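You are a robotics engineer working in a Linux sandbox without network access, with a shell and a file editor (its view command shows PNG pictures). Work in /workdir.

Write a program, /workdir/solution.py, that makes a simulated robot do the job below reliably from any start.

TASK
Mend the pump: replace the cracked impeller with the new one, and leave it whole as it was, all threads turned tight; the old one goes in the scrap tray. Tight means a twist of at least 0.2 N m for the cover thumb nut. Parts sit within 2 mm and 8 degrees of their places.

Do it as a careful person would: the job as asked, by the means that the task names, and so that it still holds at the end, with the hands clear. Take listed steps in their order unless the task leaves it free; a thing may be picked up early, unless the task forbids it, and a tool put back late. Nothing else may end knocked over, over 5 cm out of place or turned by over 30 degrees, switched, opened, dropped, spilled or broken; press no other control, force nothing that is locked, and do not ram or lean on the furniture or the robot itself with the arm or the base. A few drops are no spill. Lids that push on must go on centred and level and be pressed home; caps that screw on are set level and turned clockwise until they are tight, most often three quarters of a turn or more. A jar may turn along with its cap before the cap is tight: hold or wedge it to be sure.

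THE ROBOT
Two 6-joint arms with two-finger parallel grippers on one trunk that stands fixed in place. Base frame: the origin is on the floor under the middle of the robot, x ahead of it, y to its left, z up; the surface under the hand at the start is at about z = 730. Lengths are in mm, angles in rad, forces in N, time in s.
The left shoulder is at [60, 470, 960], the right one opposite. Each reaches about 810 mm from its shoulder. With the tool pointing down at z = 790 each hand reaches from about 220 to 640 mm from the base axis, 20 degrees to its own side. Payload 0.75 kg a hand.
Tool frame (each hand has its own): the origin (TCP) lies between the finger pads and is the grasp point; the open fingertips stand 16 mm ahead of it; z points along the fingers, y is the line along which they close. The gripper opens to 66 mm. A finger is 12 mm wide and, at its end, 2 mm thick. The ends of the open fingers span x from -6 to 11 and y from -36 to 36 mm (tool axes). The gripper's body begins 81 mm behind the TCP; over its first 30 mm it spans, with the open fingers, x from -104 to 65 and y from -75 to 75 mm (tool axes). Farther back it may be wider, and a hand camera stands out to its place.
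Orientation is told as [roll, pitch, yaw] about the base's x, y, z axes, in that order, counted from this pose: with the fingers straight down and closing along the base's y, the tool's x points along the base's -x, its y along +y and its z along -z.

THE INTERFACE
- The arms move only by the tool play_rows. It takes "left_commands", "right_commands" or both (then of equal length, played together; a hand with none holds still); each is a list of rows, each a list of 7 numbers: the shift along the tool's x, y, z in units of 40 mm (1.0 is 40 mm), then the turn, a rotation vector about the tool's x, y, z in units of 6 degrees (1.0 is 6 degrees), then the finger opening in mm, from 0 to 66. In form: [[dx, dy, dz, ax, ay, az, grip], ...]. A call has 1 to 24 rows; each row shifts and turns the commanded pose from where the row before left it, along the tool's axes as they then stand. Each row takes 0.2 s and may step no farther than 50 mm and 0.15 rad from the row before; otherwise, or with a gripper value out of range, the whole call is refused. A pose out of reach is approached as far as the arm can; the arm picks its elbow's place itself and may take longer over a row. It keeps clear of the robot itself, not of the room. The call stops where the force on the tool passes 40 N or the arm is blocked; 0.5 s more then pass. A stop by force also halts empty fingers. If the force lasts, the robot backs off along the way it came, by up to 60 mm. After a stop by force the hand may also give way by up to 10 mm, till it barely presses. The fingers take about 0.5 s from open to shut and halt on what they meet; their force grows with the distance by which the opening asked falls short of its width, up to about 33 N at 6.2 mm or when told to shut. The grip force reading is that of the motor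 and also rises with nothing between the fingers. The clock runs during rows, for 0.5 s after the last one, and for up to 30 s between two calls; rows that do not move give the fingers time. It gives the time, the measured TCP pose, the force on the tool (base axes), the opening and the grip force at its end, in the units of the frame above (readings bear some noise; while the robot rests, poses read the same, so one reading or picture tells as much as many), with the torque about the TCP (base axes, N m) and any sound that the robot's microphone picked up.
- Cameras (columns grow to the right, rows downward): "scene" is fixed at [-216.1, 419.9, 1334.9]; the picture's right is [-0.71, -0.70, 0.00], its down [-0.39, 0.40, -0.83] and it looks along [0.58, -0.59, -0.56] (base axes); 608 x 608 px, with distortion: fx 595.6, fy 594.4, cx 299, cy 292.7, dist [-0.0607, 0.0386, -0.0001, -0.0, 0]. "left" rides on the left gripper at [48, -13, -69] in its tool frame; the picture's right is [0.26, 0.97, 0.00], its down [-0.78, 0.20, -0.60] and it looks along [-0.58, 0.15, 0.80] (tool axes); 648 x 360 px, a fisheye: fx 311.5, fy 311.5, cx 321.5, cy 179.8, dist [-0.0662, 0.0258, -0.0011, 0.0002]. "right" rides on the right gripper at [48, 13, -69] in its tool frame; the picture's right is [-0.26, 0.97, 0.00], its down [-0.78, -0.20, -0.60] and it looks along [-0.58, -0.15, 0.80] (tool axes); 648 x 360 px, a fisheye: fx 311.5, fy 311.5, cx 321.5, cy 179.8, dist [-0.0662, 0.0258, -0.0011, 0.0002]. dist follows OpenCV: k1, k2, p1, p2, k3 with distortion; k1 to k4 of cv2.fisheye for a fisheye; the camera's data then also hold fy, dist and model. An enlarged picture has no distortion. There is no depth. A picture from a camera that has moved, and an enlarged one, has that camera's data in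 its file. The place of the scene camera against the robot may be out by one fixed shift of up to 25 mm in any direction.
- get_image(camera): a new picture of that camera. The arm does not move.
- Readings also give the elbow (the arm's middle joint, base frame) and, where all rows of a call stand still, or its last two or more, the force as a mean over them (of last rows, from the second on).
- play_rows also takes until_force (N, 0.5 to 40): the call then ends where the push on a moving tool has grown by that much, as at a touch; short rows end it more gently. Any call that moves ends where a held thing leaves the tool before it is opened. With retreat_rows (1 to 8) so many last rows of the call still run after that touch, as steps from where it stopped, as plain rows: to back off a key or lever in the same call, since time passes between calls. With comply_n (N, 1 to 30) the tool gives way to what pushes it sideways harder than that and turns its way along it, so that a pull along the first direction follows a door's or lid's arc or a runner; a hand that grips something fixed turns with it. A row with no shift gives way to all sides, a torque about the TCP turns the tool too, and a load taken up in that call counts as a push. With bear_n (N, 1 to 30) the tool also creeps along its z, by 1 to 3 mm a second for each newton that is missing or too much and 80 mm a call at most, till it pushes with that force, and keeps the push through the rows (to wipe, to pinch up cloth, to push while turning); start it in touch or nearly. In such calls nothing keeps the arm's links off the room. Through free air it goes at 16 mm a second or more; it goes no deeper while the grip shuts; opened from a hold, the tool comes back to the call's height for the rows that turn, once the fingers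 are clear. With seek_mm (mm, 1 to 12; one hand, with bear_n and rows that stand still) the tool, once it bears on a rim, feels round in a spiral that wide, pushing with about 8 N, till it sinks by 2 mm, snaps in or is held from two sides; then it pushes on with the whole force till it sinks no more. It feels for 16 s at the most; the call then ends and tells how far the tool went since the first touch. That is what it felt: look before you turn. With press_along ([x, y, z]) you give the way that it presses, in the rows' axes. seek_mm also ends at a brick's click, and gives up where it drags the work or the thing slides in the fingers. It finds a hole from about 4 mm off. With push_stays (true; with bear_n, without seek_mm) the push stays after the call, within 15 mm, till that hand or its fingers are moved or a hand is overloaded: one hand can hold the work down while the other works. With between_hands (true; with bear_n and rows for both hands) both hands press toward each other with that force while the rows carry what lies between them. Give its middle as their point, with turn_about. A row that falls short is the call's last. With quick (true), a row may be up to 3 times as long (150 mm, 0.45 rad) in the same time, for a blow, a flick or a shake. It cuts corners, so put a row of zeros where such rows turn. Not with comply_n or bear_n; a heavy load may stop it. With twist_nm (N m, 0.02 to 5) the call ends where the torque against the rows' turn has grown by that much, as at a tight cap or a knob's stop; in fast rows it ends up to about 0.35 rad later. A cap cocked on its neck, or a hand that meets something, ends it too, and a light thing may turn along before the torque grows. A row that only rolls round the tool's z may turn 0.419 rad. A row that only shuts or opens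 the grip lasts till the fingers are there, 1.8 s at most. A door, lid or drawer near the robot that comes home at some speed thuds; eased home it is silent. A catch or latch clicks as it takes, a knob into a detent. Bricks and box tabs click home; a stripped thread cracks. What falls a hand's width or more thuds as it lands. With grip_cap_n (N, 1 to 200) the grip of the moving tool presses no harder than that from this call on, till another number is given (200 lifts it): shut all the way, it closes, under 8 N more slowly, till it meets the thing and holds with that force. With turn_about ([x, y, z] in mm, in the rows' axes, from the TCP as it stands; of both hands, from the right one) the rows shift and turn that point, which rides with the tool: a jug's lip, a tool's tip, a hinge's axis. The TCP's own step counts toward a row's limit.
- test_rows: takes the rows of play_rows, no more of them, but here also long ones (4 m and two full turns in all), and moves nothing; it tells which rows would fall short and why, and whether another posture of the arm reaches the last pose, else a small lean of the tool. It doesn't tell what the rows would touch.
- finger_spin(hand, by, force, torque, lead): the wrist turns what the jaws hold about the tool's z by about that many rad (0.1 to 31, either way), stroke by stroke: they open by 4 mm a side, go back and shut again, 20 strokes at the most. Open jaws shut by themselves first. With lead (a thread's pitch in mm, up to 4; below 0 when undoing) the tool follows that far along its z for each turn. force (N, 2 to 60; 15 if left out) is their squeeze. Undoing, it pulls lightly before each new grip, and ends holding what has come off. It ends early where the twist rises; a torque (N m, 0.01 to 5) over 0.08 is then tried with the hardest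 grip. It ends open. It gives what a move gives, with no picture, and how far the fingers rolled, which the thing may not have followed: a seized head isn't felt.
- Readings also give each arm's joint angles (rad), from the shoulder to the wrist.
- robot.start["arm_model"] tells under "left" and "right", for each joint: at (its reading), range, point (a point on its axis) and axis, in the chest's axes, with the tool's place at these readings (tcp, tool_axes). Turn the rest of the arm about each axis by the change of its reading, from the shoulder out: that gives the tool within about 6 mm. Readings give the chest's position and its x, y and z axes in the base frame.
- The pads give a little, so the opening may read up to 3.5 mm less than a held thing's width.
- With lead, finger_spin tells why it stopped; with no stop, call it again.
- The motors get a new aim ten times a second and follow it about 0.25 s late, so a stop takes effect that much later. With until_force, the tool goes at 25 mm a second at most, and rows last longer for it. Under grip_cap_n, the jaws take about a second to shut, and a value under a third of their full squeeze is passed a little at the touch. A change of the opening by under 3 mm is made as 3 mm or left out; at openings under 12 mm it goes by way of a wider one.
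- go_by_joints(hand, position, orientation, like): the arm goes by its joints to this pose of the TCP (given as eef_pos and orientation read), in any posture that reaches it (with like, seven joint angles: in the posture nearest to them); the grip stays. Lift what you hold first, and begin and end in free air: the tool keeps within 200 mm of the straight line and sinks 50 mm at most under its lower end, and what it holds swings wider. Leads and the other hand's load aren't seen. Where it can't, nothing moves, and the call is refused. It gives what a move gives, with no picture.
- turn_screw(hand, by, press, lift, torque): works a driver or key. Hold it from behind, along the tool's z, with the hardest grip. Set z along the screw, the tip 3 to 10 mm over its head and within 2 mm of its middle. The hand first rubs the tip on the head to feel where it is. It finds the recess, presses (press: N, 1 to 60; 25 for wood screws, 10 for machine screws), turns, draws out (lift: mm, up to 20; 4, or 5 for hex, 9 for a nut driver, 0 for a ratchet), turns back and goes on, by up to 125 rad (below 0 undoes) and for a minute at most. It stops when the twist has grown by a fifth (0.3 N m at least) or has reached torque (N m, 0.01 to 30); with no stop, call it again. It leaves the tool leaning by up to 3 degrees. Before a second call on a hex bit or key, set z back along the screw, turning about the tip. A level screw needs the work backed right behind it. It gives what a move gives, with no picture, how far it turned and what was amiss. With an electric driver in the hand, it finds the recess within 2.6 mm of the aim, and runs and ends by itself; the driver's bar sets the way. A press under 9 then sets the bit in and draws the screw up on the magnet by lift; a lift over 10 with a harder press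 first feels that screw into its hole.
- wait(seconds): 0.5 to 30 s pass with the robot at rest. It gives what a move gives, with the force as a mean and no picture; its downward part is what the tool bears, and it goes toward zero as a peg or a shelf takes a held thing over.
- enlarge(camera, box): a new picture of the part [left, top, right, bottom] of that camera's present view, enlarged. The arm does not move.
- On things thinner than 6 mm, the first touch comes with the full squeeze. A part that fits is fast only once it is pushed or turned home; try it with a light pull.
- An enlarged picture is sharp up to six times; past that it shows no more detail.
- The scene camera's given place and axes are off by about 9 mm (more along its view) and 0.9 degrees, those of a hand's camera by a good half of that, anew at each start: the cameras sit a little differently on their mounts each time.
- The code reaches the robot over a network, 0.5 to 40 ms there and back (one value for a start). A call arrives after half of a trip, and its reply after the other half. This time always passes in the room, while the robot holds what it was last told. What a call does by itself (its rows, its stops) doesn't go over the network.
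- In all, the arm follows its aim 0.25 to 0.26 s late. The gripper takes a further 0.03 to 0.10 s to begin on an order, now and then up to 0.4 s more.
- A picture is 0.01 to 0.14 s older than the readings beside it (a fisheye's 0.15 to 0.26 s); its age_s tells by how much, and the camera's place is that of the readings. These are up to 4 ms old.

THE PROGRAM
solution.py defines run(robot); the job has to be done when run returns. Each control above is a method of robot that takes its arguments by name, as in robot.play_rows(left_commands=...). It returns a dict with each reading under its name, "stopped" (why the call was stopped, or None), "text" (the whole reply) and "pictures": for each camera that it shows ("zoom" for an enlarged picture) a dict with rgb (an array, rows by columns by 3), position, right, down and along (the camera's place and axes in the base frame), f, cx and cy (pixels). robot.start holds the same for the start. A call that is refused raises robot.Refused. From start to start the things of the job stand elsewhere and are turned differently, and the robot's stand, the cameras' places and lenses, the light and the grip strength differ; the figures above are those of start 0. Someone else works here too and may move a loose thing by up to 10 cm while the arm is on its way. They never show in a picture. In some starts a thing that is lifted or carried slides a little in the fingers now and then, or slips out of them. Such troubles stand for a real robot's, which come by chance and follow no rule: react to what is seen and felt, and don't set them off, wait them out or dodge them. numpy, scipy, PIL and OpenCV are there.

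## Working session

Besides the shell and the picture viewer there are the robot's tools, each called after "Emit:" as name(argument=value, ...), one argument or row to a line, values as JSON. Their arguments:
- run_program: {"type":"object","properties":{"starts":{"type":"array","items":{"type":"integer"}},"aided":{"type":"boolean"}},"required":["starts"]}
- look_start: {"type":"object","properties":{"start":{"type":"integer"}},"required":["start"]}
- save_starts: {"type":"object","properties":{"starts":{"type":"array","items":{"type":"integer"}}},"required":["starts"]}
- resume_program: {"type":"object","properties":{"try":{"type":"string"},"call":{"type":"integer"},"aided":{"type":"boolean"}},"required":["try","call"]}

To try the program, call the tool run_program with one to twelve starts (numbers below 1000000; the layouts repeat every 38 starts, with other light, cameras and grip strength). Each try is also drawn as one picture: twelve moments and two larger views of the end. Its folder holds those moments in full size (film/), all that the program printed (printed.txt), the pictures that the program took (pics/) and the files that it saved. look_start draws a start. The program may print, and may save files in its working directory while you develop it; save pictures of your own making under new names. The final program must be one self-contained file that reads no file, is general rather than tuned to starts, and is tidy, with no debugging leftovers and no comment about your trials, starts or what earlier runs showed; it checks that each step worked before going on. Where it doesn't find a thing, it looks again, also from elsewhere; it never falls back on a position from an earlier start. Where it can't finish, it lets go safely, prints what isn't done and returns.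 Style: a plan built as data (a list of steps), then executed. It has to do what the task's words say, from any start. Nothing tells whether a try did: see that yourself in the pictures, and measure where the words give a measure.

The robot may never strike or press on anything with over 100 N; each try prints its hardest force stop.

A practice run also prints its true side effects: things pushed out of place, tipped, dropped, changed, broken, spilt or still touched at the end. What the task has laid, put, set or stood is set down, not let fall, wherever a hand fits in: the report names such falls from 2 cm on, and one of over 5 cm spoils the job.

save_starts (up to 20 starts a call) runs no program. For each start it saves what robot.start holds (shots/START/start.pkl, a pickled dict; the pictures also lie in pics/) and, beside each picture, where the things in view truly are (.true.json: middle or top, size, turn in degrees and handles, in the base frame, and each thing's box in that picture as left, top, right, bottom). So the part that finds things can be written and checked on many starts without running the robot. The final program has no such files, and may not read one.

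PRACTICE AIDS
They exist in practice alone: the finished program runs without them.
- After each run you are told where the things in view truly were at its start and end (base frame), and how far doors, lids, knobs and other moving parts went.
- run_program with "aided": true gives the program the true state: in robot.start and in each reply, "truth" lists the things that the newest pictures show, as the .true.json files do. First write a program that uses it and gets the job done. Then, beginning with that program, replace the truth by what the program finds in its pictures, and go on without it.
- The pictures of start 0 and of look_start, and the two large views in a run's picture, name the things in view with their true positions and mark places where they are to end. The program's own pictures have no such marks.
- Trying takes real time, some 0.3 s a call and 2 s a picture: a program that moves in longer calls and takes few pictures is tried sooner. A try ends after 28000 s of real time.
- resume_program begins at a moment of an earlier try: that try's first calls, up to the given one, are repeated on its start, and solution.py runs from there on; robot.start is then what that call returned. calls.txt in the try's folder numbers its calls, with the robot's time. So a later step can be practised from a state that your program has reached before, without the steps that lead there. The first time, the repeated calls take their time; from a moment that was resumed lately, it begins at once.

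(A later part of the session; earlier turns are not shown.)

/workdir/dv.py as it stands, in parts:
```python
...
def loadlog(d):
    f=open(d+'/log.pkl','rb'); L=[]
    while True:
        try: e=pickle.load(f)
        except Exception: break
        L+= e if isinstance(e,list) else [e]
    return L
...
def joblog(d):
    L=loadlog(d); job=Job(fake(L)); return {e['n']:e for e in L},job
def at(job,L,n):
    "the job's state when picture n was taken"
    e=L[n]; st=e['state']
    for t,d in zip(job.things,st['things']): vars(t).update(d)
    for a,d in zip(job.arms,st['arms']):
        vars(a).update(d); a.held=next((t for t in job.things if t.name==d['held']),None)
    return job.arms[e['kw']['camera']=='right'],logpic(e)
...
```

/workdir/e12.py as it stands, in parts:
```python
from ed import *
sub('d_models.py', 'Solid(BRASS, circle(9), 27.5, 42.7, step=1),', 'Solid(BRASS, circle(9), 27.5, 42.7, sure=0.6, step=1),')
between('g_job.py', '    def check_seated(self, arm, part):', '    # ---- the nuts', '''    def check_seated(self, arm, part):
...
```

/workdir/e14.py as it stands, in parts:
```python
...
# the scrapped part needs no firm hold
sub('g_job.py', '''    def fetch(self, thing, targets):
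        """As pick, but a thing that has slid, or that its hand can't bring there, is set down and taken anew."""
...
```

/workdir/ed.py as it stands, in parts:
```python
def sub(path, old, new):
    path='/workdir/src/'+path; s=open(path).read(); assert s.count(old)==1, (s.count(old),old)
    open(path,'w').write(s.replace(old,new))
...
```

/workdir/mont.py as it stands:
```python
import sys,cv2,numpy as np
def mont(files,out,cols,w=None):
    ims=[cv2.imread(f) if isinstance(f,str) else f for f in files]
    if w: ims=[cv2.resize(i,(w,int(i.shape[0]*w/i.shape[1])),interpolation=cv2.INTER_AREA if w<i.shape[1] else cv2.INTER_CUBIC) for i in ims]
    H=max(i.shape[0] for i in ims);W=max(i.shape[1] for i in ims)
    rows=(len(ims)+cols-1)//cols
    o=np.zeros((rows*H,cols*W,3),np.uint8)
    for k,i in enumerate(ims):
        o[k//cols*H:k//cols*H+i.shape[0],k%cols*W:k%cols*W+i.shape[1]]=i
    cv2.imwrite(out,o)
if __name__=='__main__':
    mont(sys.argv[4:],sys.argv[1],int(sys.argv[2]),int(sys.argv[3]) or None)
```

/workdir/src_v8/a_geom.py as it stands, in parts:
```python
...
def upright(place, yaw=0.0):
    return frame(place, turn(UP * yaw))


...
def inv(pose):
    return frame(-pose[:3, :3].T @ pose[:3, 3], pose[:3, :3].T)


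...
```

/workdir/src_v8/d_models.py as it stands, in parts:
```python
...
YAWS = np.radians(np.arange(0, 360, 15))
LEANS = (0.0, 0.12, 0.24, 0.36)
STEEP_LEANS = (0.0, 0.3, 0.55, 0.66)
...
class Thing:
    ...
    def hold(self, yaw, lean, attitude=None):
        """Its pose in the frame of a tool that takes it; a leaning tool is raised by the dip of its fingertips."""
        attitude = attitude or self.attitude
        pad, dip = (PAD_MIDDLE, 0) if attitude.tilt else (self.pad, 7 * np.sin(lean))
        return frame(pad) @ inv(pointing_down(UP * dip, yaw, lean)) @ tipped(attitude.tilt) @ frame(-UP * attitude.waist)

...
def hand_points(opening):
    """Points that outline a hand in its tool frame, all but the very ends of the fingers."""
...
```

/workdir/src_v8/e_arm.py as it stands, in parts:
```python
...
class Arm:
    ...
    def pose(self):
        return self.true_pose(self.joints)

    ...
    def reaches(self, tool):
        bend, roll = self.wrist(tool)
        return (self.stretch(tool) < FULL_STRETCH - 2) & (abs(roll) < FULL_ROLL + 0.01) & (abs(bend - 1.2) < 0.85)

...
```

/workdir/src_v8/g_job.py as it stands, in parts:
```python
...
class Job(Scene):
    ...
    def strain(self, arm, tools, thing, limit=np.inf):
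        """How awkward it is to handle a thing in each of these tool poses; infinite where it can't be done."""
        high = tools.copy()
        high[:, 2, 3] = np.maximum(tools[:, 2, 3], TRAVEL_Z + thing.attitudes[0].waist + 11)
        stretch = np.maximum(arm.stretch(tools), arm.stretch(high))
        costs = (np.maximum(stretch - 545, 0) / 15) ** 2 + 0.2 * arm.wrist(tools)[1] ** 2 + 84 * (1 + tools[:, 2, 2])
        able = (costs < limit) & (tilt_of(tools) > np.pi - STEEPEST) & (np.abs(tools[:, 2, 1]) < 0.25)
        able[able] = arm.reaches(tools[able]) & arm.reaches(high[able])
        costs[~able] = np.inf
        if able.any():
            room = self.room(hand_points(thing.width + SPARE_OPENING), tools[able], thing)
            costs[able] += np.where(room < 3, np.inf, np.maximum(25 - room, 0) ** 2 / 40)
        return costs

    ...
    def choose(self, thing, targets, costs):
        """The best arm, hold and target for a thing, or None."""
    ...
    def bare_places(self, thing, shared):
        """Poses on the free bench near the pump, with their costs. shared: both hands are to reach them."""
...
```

```bash
cd /workdir && grep -vE 'settled|stroke| pump OK|spot.* no ' runs/037_start30/dev.txt | cut -c1-190 | awk -F'[][ ]' '$2>58' | head -40; ls runs/037_start30/ | head -50 | tr '\n' ' '; grep -vE 'settled|stroke| pump OK|spot.* no ' runs/037_start27/dev.txt | cut -c1-190 | awk -F'[][ ]' '$2>205 && $2<250' 
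```

```text
[62 125s] grip left thumb nut F=[1.9, -3.4, 0.3] M=[0.09, 0.05, -0.02] open=24.8 ff=33.1 lag=[  1. -11.   0.  -5.   0.   2.]
[64 130s] pull 12.62  F=[-0.7, 0.0, -4.4] M=[-0.19, -0.16, 0.01] open=24.8 ff=32.5 lag=[  1. -30.  -5.  -5.   5.   3.]
[67 133s] l hold left thumb nut 0.81/128 waist [-0.2  0.3  9.5] change [ 0.2 -0.1 -0.4] (351.2,99.6,852.1 y0.4 t0.2)  open 24.8
[67 133s] choose left thumb nut 10.54 ('left', '(270.2,-42.9,730.0 y-120.0 t0.0)', 'leans', array([0.02, 0.02]))
[68 138s] STOP stopped in row 13 (left hand): the held thing left the tool; the commanded pose is now the measured one
[68 138s] TROUBLE unscrew the left thumb nut and lay it aside stopped in row 13 (left hand): the held thing left the tool; the commanded pose is now the measured one
[75 150s] r spot left thumb nut [255.  41. 730.] OK 0.88/72 arm [ 0.  0. -0.  0. -0.  0.] (254.3,40.4,730.0 y-85.2 t0.0) 
[75 150s] r spot left thumb nut [255.  46. 743.] OK 0.68/69 arm [ 0. -0. -0. -0. -0. -0.] (256.3,49.0,741.9 y-102.9 t81.0) 
[75 150s] r spot left thumb nut [255.  41. 744.] OK 0.63/91 arm [-0.  0.  0.  0.  0. -0.] (254.4,42.3,744.0 y-84.6 t180.0) 
[79 160s] l spot left thumb nut [254.  40. 730.] OK 0.88/103 arm [ 0.  0. -0.  0.  0. -0.] (254.0,40.9,730.0 y-85.7 t0.0) 
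[79 160s] l spot left thumb nut [254.  40. 730.] OK 0.88/103 arm [ 0.  0. -0.  0.  0. -0.] (254.0,41.0,730.0 y-85.2 t0.0) 
[79 160s] l spot left thumb nut [236.  40. 730.] OK 0.88/103 arm [-0.  0. -0.  0.  0. -0.] (253.9,41.0,730.0 y-85.1 t0.0) 
[79 160s] l spot left thumb nut [248.  24. 730.] OK 0.88/103 arm [-0.  0. -0.  0.  0. -0.] (254.0,40.9,730.0 y-85.1 t0.0) 
[79 160s] l spot left thumb nut [268.  30. 730.] OK 0.87/103 arm [-0.  0. -0.  0.  0. -0.] (254.0,40.9,730.0 y-85.2 t0.0) 
[79 160s] l spot left thumb nut [332.  -1. 815.] OK 0.72/91 arm [ 0. -0.  0. -0. -0.  0.] (344.0,-1.8,819.5 y-85.0 t4.6) 
[79 160s] l spot left thumb nut [254.  40. 744.] OK 0.76/136 arm [-0.  0. -0.  0.  0. -0.] (254.0,40.7,745.2 y-84.3 t171.2) 
[79 160s] l spot left thumb nut [236.  40. 744.] OK 0.77/135 arm [-0.  0. -0.  0.  0. -0.] (254.0,40.8,745.3 y-84.0 t171.1) 
[79 160s] l spot left thumb nut [248.  24. 744.] OK 0.77/135 arm [-0.  0. -0.  0.  0. -0.] (254.0,40.7,745.1 y-84.0 t171.2) 
[79 160s] l spot left thumb nut [268.  30. 744.] OK 0.77/136 arm [-0.  0. -0.  0.  0. -0.] (254.1,40.7,745.0 y-84.2 t171.4) 
[79 160s] choose left thumb nut inf None
[79 160s] TROUBLE unscrew the left thumb nut and lay it aside the left thumb nut lies where no hand can take it
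[84 172s] l spot left thumb nut [255.  41. 730.] OK 0.90/78 arm [ 0. -0. -0. -0. -0. -0.] (254.0,41.2,730.0 y-85.3 t0.0) 
[84 172s] l spot left thumb nut [339.  -7. 828.] OK 0.63/62 arm [ 0. -0.  0. -0. -0.  0.] (351.6,-10.6,829.5 y128.6 t91.9) 
[84 172s] l spot left thumb nut [255.  41. 744.] OK 0.65/99 arm [-0.  0.  0. -0.  0.  0.] (254.8,40.1,744.0 y-85.4 t180.0) 
[87 178s] l spot left thumb nut [254.  41. 730.] OK 0.88/99 arm [ 0.  0. -0.  0.  0.  0.] (253.7,40.9,730.0 y-84.7 t0.0) 
[87 178s] l spot left thumb nut [254.  41. 730.] OK 0.88/99 arm [ 0.  0. -0.  0.  0.  0.] (253.7,40.9,730.0 y-84.5 t0.0) 
[87 178s] l spot left thumb nut [248.  25. 730.] OK 0.88/99 arm [-0.  0. -0.  0.  0. -0.] (253.7,40.9,730.0 y-84.5 t0.0) 
[87 178s] l spot left thumb nut [236.  41. 730.] OK 0.88/99 arm [ 0.  0. -0.  0.  0.  0.] (253.7,40.9,730.0 y-84.9 t0.0) 
[87 178s] l spot left thumb nut [268.  31. 730.] OK 0.88/99 arm [ 0. -0. -0.  0. -0. -0.] (253.7,40.9,730.0 y-84.5 t0.0) 
[87 178s] l spot left thumb nut [332.  -1. 815.] OK 0.84/96 arm [ 0. -0.  0. -0. -0.  0.] (347.6,-5.4,816.3 y-85.2 t2.8) 
[87 178s] l spot left thumb nut [254.  41. 744.] OK 0.75/136 arm [-0.  0. -0.  0.  0. -0.] (254.0,40.7,745.5 y-84.5 t169.5) 
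[87 178s] l spot left thumb nut [248.  25. 744.] OK 0.75/136 arm [-0.  0. -0.  0.  0. -0.] (254.0,40.6,745.3 y-84.5 t169.6) 
[87 178s] l spot left thumb nut [236.  41. 744.] OK 0.74/134 arm [-0.  0. -0.  0.  0. -0.] (253.9,40.7,745.7 y-84.7 t169.6) 
[87 178s] l spot left thumb nut [268.  31. 744.] OK 0.75/137 arm [-0.  0. -0.  0.  0. -0.] (254.1,40.6,745.1 y-84.5 t169.7) 
[87 178s] choose left thumb nut inf None
[87 178s] TROUBLE unscrew the left thumb nut and lay it aside the left thumb nut lies where no hand can take it
[92 190s] l spot left thumb nut [255.  41. 730.] OK 0.90/78 arm [ 0. -0. -0.  0. -0. -0.] (254.1,41.0,730.0 y-84.9 t0.0) 
[92 190s] l spot left thumb nut [237.  39. 730.] OK 0.90/78 arm [ 0. -0. -0.  0.  0. -0.] (254.1,41.0,730.0 y-84.9 t0.0) 
[92 190s] l spot left thumb nut [255.  41. 744.] OK 0.64/101 arm [-0.  0.  0. -0.  0.  0.] (254.8,39.9,744.0 y-85.0 t180.0) 
[92 190s] l spot left thumb nut [237.  39. 744.] OK 0.64/101 arm [-0. -0.  0. -0.  0.  0.] (254.7,39.9,744.0 y-85.0 t180.0) 
calls.txt dev.txt film film.png fit0000.jpg fit0004.jpg fit0007.jpg fit0010.jpg fit0014.jpg fit0017.jpg fit0022.jpg fit0025.jpg fit0067.jpg fit0075.jpg fit0079.jpg fit0084.jpg fit0087.jpg fit0092.jpg fit0095.jpg fit0098.jpg fit0101.jpg fit0104.jpg fit0107.jpg fit0112.jpg fit0115.jpg fit0118.jpg fit0121.jpg fit0125.jpg fit0130.jpg fit0133.jpg fit0137.jpg fit0141.jpg log.pkl pics printed.txt solution.py state17.pkl [207 338s] l pump no 0.56/41 arm [-0.4 -0.1  0.3  0.1 -0.1  0.1]  
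[207 338s] l resight new impeller OK 0.89/244 arm [-0.1 -0.  -0.2  0.  -0.  -0. ] (390.3,-89.2,730.0 y24.2 t0.0) 
[210 341s] l pump no 0.68/40 arm [-0.5 -0.3  0.3  0.1 -0.1  0.1]  
[210 341s] l resight new impeller OK 0.90/264 arm [-0.  0. -0. -0. -0.  0.] (390.3,-89.2,730.0 y24.0 t0.0) 
[215 350s] grip new impeller F=[2.9, -4.9, 0.0] M=[0.17, 0.05, -0.03] open=15.5 ff=2.9 lag=[  0. -17.  -7.  16.   3.  -5.]
[219 354s] l hold new impeller 0.79/221 waist [ 4.5 -0.2  9.3] change [-0.3 -0.7 -0.8] (386.1,-83.9,838.7 y24.7 t0.6)  open 15.5
[219 354s] l pump no 0.76/49 arm [-0.2 -0.5  0.3  0.2 -0.1 -0.1]  
[219 354s] choose new impeller inf None
[219 354s] choose new impeller 9.13 ('left', '(327.2,-11.4,730.0 y30.0 t0.0)', 'leans', array([0.35, 0.35]))
[224 361s] l hold new impeller 0.88/246 waist [ 8.  -0.3 18.9] change [0.  1.2 1. ] (328.7,-10.3,746.1 y29.2 t1.1)  open 15.5
[226 364s] down new impeller 0.43 F=[0.2, 0.4, 6.9] M=[0.25, 0.19, 0.01] open=15.6 ff=2.7 lag=[  2.   5.   9.  23. -12. -17.]
[230 368s] l resight new impeller OK 0.89/213 arm [ 0.  -0.   0.1 -0.  -0.   0. ] (329.2,-13.7,730.0 y30.3 t0.1) 
[230 368s] choose new impeller 10.27 ('left', '(452.2,93.6,782.0 y60.0 t0.0)', 'leans', array([0.12, 0.12]))
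[235 374s] l resight new impeller OK 0.90/265 arm [-0.  -0.   0.1 -0.   0.  -0. ] (329.1,-13.8,730.1 y30.2 t0.1) 
[238 376s] l resight new impeller OK 0.90/280 arm [-0.  -0.   0.2 -0.1  0.  -0. ] (328.8,-13.8,730.2 y30.2 t0.2) 
[241 382s] grip new impeller F=[0.0, 1.0, 0.2] M=[0.03, 0.0, 0.02] open=15.5 ff=2.7 lag=[  0. -17.  -9.  14.   5.  -4.]
[245 387s] l hold new impeller 0.81/248 waist [ 3.3 -0.1 10.2] change [-0.2 -0.5  0. ] (331.8,-15.8,846.0 y30.3 t0.7)  open 15.5
[245 387s] choose new impeller 11.19 ('left', '(452.2,93.6,782.0 y60.0 t0.0)', 'leans', array([0.11, 0.11]))
[249 392s] l hold new impeller 0.76/251 waist [ 3.4 -0.1 10. ] change [ 0.1  0.  -0. ] (453.1,93.4,825.5 y60.1 t0.3)  open 15.5
```

View /workdir/runs/037_start30/fit0079.jpg

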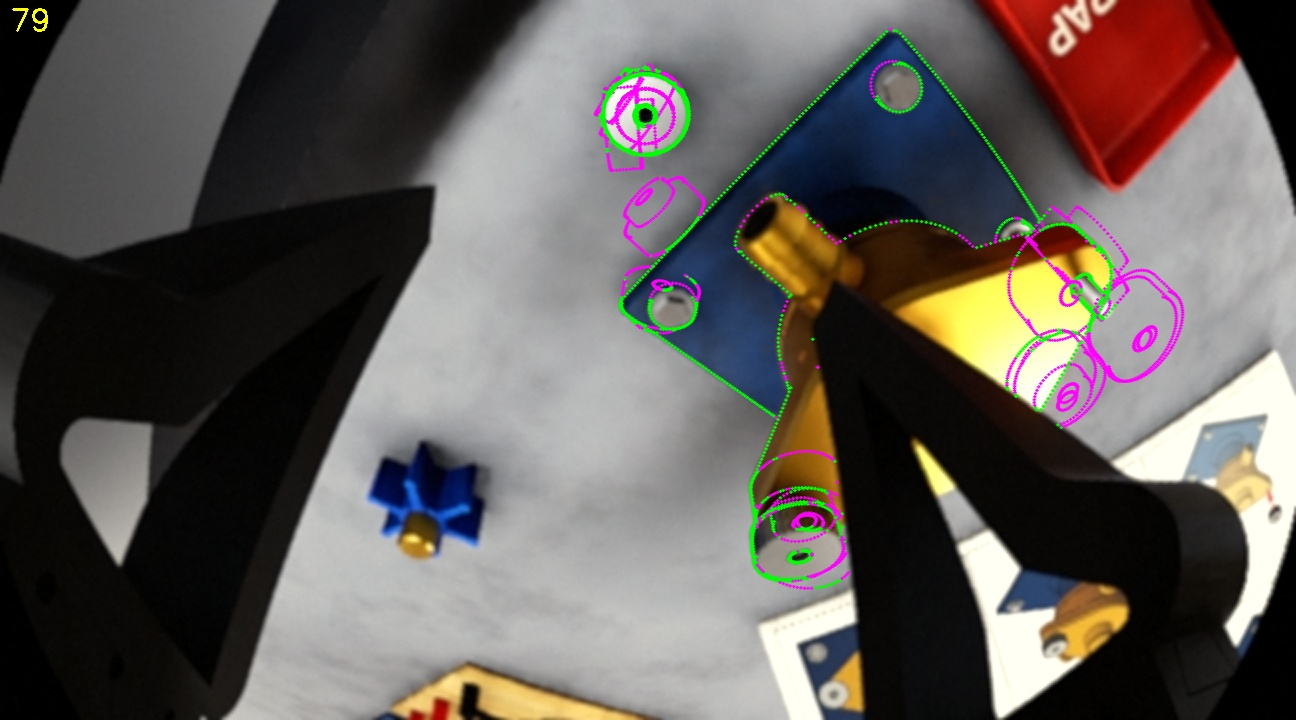

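```bash
cd /workdir && cat > t48.py <<'EOF'
from dv import *
L,job=joblog('runs/037_start30'); at(job,L,84); th=job.nuts[0]; th.lost=False; th.pose=upright((254,41,730),0)
for spare in (16,10):
  for leans in ((0,),LEANS,(-.12,-.24,-.36)):
    holds=np.array([th.hold(y,l) for l in leans for y in np.radians(np.arange(0,360,7.5))]); tools=th.pose@np.linalg.inv(holds)
    room=job.room(hand_points(26+spare),tools,th); k=np.argsort(-room)[:4]
    print(spare,leans,[(round(room[i],1),i%48*7.5,leans[i//48],[bool(a.reaches(tools[i])) for a in job.arms]) for i in k])
holds=th.holds(th.attitude); tools=th.pose@np.linalg.inv(holds)
for a in job.arms: print(np.sort(job.strain(a,tools,th))[:5])
print(job.choose(th,*job.bare_places(th,False)))
# map
for name in ('nut','cover','new'):
  th={'nut':job.nuts[0],'cover':job.cover,'new':job.new}[name]; th.seated=False; holds=th.holds(th.attitudes[0]); print(name)
  for x in range(210,440,15):
    s=''
    for y in range(-120,260,12):
        th.pose=upright((x,y,730),0)
        if job.room(th.points,th.pose[None],th)[0]<-0.5: s+=' '; continue
        tools=th.pose@np.linalg.inv(holds); ok=job.arms[0].reaches(tools)|job.arms[1].reaches(tools)
        r=job.room(hand_points(th.width+16),tools[ok],th).max(); s+='.' if r>3 else 'o' if r>0 else 'x' if r>-4 else '#'
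    print(x,s)
  th.lost=True
EOF
python t48.py
```

```text
16 (0,) [(np.float64(2.4), np.float64(0.0), 0, [True, True]), (np.float64(0.0), np.float64(45.0), 0, [True, True]), (np.float64(-0.9), np.float64(7.5), 0, [True, True]), (np.float64(-0.9), np.float64(352.5), 0, [True, True])]
16 (0.0, 0.12, 0.24, 0.36) [(np.float64(2.4), np.float64(0.0), 0.0, [True, True]), (np.float64(0.0), np.float64(45.0), 0.0, [True, True]), (np.float64(-0.9), np.float64(7.5), 0.0, [True, True]), (np.float64(-0.9), np.float64(352.5), 0.0, [True, True])]
16 (-0.12, -0.24, -0.36) [(np.float64(11.4), np.float64(0.0), -0.12, [True, True]), (np.float64(8.0), np.float64(7.5), -0.12, [True, True]), (np.float64(4.8), np.float64(30.0), -0.12, [True, True]), (np.float64(3.1), np.float64(352.5), -0.12, [True, True])]
10 (0,) [(np.float64(2.4), np.float64(0.0), 0, [True, True]), (np.float64(0.0), np.float64(45.0), 0, [True, True]), (np.float64(-0.9), np.float64(7.5), 0, [True, True]), (np.float64(-0.9), np.float64(352.5), 0, [True, True])]
10 (0.0, 0.12, 0.24, 0.36) [(np.float64(2.4), np.float64(0.0), 0.0, [True, True]), (np.float64(0.0), np.float64(45.0), 0.0, [True, True]), (np.float64(-0.7), np.float64(105.0), 0.24, [False, True]), (np.float64(-0.9), np.float64(7.5), 0.0, [True, True])]
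10 (-0.12, -0.24, -0.36) [(np.float64(11.4), np.float64(0.0), -0.12, [True, True]), (np.float64(8.0), np.float64(7.5), -0.12, [True, True]), (np.float64(4.8), np.float64(30.0), -0.12, [True, True]), (np.float64(3.1), np.float64(352.5), -0.12, [True, True])]
[inf inf inf inf inf]
[inf inf inf inf inf]
None
nut
210 .............ooo................
225 ................................
240 .............ooo................
255 ................................
270 ......................          
285 .............   ......          
300 ........             o          
315 ........             o          
330 ........             o          
345 ........             o          
360 ........             o          
375 ........             o          
390 ........             .          
405 ........             o          
420 ..........ooo   ................
435 ................................
cover
210                                 
225 ................................
240  ...............................
255    .........    ....            
270     ...                         
285                                 
300                                 
315                                 
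330   .                             
345 ...                             
360 ...                             
375 ...                             
390 ...                             
405 ...                             
420 .....                           
435 .......                        .
new
210 ................................
225 ................................
240 ................................
255 ......................    ......
270 ..........           .          
285 ........                        
300 ........                        
315 ........                        
330 .......                         
345 .......                         
360 .......                         
375 ........                        
390 ........                        
405 ........              .         
420 ........ .                      
435 ............  .  ...............
```

```bash
cd /workdir && cat > e15.py <<'EOF'
from ed import *
sub('d_models.py', 'LEANS = (0.0, 0.12, 0.24, 0.36)', 'LEANS = (0.0, 0.12, 0.24, 0.36, -0.12, -0.24)')
sub('d_models.py', '7 * np.sin(lean))', '7 * np.sin(abs(lean)))')
sub('g_job.py', '''            costs[able] += np.where(room < 3, np.inf, np.maximum(25 - room, 0) ** 2 / 40)
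''', '''            costs[able] += np.where(room < 0, np.inf, np.maximum(25 - room, 0) ** 2 / 40 + np.maximum(4 - room, 0) * 99)
''')
EOF
python e15.py; cat > mkstate.py <<'EOF'
from dv import *
run,n,left=sys.argv[1],int(sys.argv[2]),int(sys.argv[3])
L={e['n']:e for e in loadlog('runs/'+run)}; st=L[n]['state']; st['left']=left
pickle.dump(st,open(f'runs/{run}/state{n}.pkl','wb'))
EOF
python mkstate.py 037_start30 75 9; python build.py dev 037_start30 75; (timeout 500 python sim.py q $(seq 0 18) > o1.txt 2>&1 & timeout 500 python sim.py q $(seq 19 37) > o2.txt 2>&1; wait); cat o1.txt o2.txt | sed -E 's/np.float64//g' | cut -c1-170
```

```text
1774 lines
0 [350.  45.] left 0 t=548 smax=590 gap=(10.1, 'left thumb nut', 'right thumb nut') cpu=3 [0.0, 0.0] choices 15 inf []
1 [450.  -5.] left 0 t=539 smax=590 gap=(21.4, 'left thumb nut', 'cover') cpu=3 [0.0, 0.0] choices 15 inf []
2 [400.  -5.] left 0 t=539 smax=590 gap=(21.6, 'new impeller', 'platform') cpu=3 [0.0, 0.0] choices 15 inf []
3 [450.  -5.] left 0 t=539 smax=590 gap=(22.0, 'cracked impeller', 'scrap tray') cpu=3 [0.0, 0.0] choices 15 inf []
4 [450.  -5.] left 0 t=532 smax=590 gap=(21.5, 'left thumb nut', 'cover') cpu=3 [0.0, 0.0] choices 15 inf []
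5 [450.  -5.] left 0 t=537 smax=590 gap=(21.6, 'right thumb nut', 'cover') cpu=3 [0.0, 0.0] choices 15 inf []
6 [450.  95.] left 0 t=557 smax=590 gap=(21.9, 'left thumb nut', 'cover') cpu=4 [0.0, 0.0] choices 18 inf ['new impeller']
7 [ 450. -105.] left 0 t=543 smax=590 gap=(22.1, 'left thumb nut', 'pump') cpu=4 [0.0, 0.0] choices 18 inf ['cracked impeller']
8 [500.  95.] left 0 t=876 smax=590 gap=(22.0, 'cracked impeller', 'scrap tray') cpu=9 [0.0, (37.33197415181576)] choices 18 inf ['new impeller']
9 [450.  -5.] left 0 t=536 smax=590 gap=(21.6, 'cracked impeller', 'scrap tray') cpu=3 [0.0, 0.0] choices 15 inf []
10 [350.  45.] left 0 t=549 smax=590 gap=(18.4, 'cover', 'platform') cpu=3 [0.0, 0.0] choices 15 inf []
11 [400.  45.] left 0 t=538 smax=590 gap=(21.5, 'cracked impeller', 'scrap tray') cpu=3 [0.0, 0.0] choices 15 inf []
12 [350. 145.] left 0 t=534 smax=590 gap=(10.2, 'cover', 'platform') cpu=3 [0.0, 0.0] choices 15 inf []
13 [350.  45.] left 0 t=538 smax=590 gap=(7.9, 'left thumb nut', 'cover') cpu=3 [0.0, 0.0] choices 15 inf []
14 [400.  95.] left 0 t=521 smax=590 gap=(22.1, 'left thumb nut', 'pump') cpu=3 [0.0, 0.0] choices 15 inf []
15 [400.  45.] left 0 t=534 smax=590 gap=(21.6, 'right thumb nut', 'cover') cpu=3 [0.0, 0.0] choices 15 inf []
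16 [450.  95.] left 0 t=559 smax=590 gap=(10.5, 'new impeller', 'pump') cpu=4 [0.0, 0.0] choices 18 inf ['new impeller']
17 [450. -55.] left 0 t=864 smax=590 gap=(18.9, 'left thumb nut', 'right thumb nut') cpu=9 [(32.914679095592305), 0.0] choices 18 inf ['cracked impeller']
18 [450.  -5.] left 0 t=537 smax=590 gap=(21.6, 'cracked impeller', 'scrap tray') cpu=3 [0.0, 0.0] choices 15 inf []
19 [350.  45.] left 0 t=545 smax=590 gap=(16.4, 'left thumb nut', 'scrap tray') cpu=3 [0.0, 0.0] choices 15 inf []
20 [500.  95.] left 0 t=844 smax=590 gap=(19.1, 'cover', 'new impeller') cpu=8 [0.0, (37.36311247939591)] choices 15 inf []
21 [400.  95.] left 0 t=527 smax=590 gap=(18.3, 'cover', 'pump') cpu=3 [0.0, 0.0] choices 15 inf []
22 [450.  95.] left 0 t=554 smax=590 gap=(21.1, 'cover', 'pump') cpu=3 [0.0, 0.0] choices 18 inf ['cracked impeller']
23 [350.  95.] left 0 t=539 smax=590 gap=(13.1, 'right thumb nut', 'platform') cpu=3 [0.0, 0.0] choices 15 inf []
24 [400. -55.] left 0 t=521 smax=590 gap=(21.4, 'new impeller', 'platform') cpu=3 [0.0, 0.0] choices 15 inf []
25 [350.  45.] left 0 t=539 smax=590 gap=(10.1, 'left thumb nut', 'right thumb nut') cpu=3 [0.0, 0.0] choices 15 inf []
26 [400.  45.] left 0 t=532 smax=590 gap=(21.5, 'right thumb nut', 'cover') cpu=3 [0.0, 0.0] choices 15 inf []
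27 [450.  95.] left 0 t=518 smax=590 gap=(22.0, 'left thumb nut', 'cover') cpu=3 [0.0, 0.0] choices 15 inf []
28 [400.  95.] left 0 t=557 smax=590 gap=(22.0, 'cover', 'left thumb nut') cpu=3 [0.0, 0.0] choices 18 inf ['new impeller']
29 [450. 145.] left 0 t=554 smax=590 gap=(22.0, 'left thumb nut', 'cover') cpu=3 [0.0, 0.0] choices 18 inf ['new impeller']
30 [350.  45.] left 0 t=548 smax=590 gap=(7.6, 'left thumb nut', 'cover') cpu=3 [0.0, 0.0] choices 15 inf []
31 [400. 145.] left 0 t=520 smax=590 gap=(19.2, 'cover', 'cracked impeller') cpu=3 [0.0, 0.0] choices 15 inf []
32 [400.  -5.] left 0 t=536 smax=590 gap=(21.6, 'right thumb nut', 'cover') cpu=3 [0.0, 0.0] choices 15 inf []
33 [350.  45.] left 0 t=541 smax=590 gap=(10.1, 'left thumb nut', 'right thumb nut') cpu=3 [0.0, 0.0] choices 15 inf []
34 [450.  -5.] left 0 t=539 smax=590 gap=(21.5, 'right thumb nut', 'cover') cpu=3 [0.0, 0.0] choices 15 inf []
35 [350.  95.] left 0 t=535 smax=590 gap=(10.2, 'cover', 'platform') cpu=3 [0.0, 0.0] choices 15 inf []
36 [350.  45.] left 0 t=538 smax=590 gap=(16.4, 'new impeller', 'platform') cpu=3 [0.0, 0.0] choices 15 inf []
37 [400.  -5.] left 0 t=538 smax=590 gap=(17.9, 'left thumb nut', 'new impeller') cpu=3 [0.0, 0.0] choices 15 inf []
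```

Emit:
resume_program(
  try="037_start30",
  call=75,
)

```text
start 30: the program ran to its end; ended at 1202 s after 613 calls; force stops 0; side effects: none; picture: runs/038_start30/film.png
truly, at the start (base frame, mm): new impeller middle [287.0, -163.0, 752.0], turned -113.0 degrees; pump cover middle [350.0, 45.0, 821.0], turned -90.0 degrees; cover thumb nut middle [350.0, 99.0, 822.0], turned -90.0 degrees; cover thumb nut middle [350.0, -9.0, 822.0], turned -90.0 degrees; pump scrap top [340.0, 195.0, 734.0], turned -90.0 degrees; scrap tray middle [340.0, 195.0, 741.0], turned -90.0 degrees; black lead boot middle [425.0, -381.0, 754.0], turned 0.0 degrees
truly, at the end (base frame, mm): pump cover middle [350.0, 44.0, 821.0], turned -91.0 degrees; cover thumb nut middle [350.0, 99.0, 822.0], turned -80.0 degrees; cover thumb nut middle [181.0, -164.0, 737.0], turned -28.0 degrees; cracked impeller middle [339.0, 192.0, 756.0], turned -75.0 degrees; pump scrap top [341.0, 194.0, 734.0], turned -90.0 degrees; black lead boot middle [425.0, -381.0, 754.0], turned 0.0 degrees; red lead boot middle [425.0, -443.0, 754.0], turned 0.0 degrees; red lead boot middle [425.0, -505.0, 754.0], turned 0.0 degrees; scrap tray middle [341.0, 194.0, 741.0], turned -90.0 degrees; black coil lead middle [540.0, -381.0, 752.0]; red spark plug lead middle [558.0, -443.0, 750.0]; red spark plug lead middle [558.0, -505.0, 750.0]
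Trying to screw the left thumb nut on tight: the left thumb nut isn't between the fingers.
Trying to screw the right thumb nut on tight: the right thumb nut is not where it was.
Trying to screw the right thumb nut on tight: stopped in row 8 (right hand): the held thing left the tool; the commanded pose is now the measured one.
Trying to screw the right thumb nut on tight: stopped in row 8 (right hand): the held thing left the tool; the commanded pose is now the measured one.
Trying to screw the right thumb nut on tight: the right thumb nut lies where no hand can take it.
Trying to screw the right thumb nut on tight: the right thumb nut lies where no hand can take it.
Trying to screw the right thumb nut on tight: the right thumb nut is not where it was.
Trying to screw the right thumb nut on tight: the right thumb nut lies where no hand can take it.
Trying to screw the right thumb nut on tight: the right thumb nut lies where no hand can take it.
Not done: screw the right thumb nut on tight; move the hands clear.
```

```bash
cd /workdir; ls; wc -l src/*.py; cat build.py; cat rs.sh
```

```text
an1.py
an2.py
an3.py
ba.py
build.py
cases.pkl
d_models_old.py
devtools.py
dv.py
e1.py
e10.py
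e11.py
e12.py
e13.py
e14.py
e15.py
e2.py
e3.py
e4.py
e5.py
e6.py
e7.py
e8.py
e9.py
ed.py
final_v4.py
fit1.pkl
fit2.pkl
lib0.py
mkstate.py
mont.py
mount_src.pkl
mount_src_v7.pkl
o1.txt
o2.txt
pics
res_a.pkl
res_base.pkl
rs.sh
runs
shots
sim.py
sim_all.txt
solution.py
src
src_v0
src_v1
src_v2
src_v3
src_v4
src_v5
src_v6
src_v7
src_v8
start0
t1.py
t10.py
t11.py
t12.py
t13.py
t14.py
t15.py
t16.py
t17.py
t18.py
t19.py
t2.py
t20.py
t21.py
t22.py
t23.py
t24.py
t25.py
t3.py
t30.py
t31.py
t32.py
t4.py
t40.py
t41.py
t42.py
t43.py
t44.py
t45.py
t46.py
t46a.py
t47.py
t48.py
t5.py
t6.py
t7.py
t8.py
t9.py
tab.py
v
vis0.py
x1.py
x2.py
x3.py
x4.py
x_drop.py
x_seek.py
x_tail3.py
x_tail4.py
z.pkl
  107 src/a_geom.py
   94 src/b_shapes.py
  233 src/c_pics.py
  223 src/d_models.py
  288 src/e_arm.py
  303 src/f_scene.py
  385 src/g_job.py
   47 src/h_plan.py
 1680 total
"""build.py final | dev [resume_folder call] [steps=N] [x=file]"""
import sys,glob,re
src='\n\n'.join(open(f).read().strip('\n')+'\n' for f in sorted(glob.glob('/workdir/src/[a-y]_*.py')))
a=sys.argv[1:]
if a[0]=='final':
    src=''.join(l for l in src.splitlines(True) if not l.rstrip().endswith('#D'))
else:
    opt=dict(x.split('=') for x in a if '=' in x); a=[x for x in a if '=' not in x]
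    src+=open('/workdir/devtools.py').read()+f"\nRESUME={(a[1],int(a[2])) if len(a)>1 else None}\nSTEPS={opt.get('steps')}\n"
    if 'x' in opt: src+=open(opt['x']).read()
compile(src,'solution.py','exec'); open('/workdir/solution.py','w').write(src); print(len(src.splitlines()),'lines')
#!/bin/bash
# summary of runs
for d in "$@"; do echo "== $d, last: $(grep DONE $d/dev.txt | tail -1 | cut -c1-70)"; grep -E "TROUBLE" $d/dev.txt | cut -c1-150 | head -8; grep ' hold ' $d/dev.txt | awk '{s=$0; sub(/.*waist \[/,"",s); sub(/\].*/,"",s); split(s,a," "); if (a[3]>13.2||a[3]<7) print}' | cut -c1-170 | head -8; echo "sinks: $(grep -c '  sink' $d/dev.txt)"; grep -E "seated" $d/dev.txt | sed -E 's/ arm .*//' | cut -c1-120; done
```

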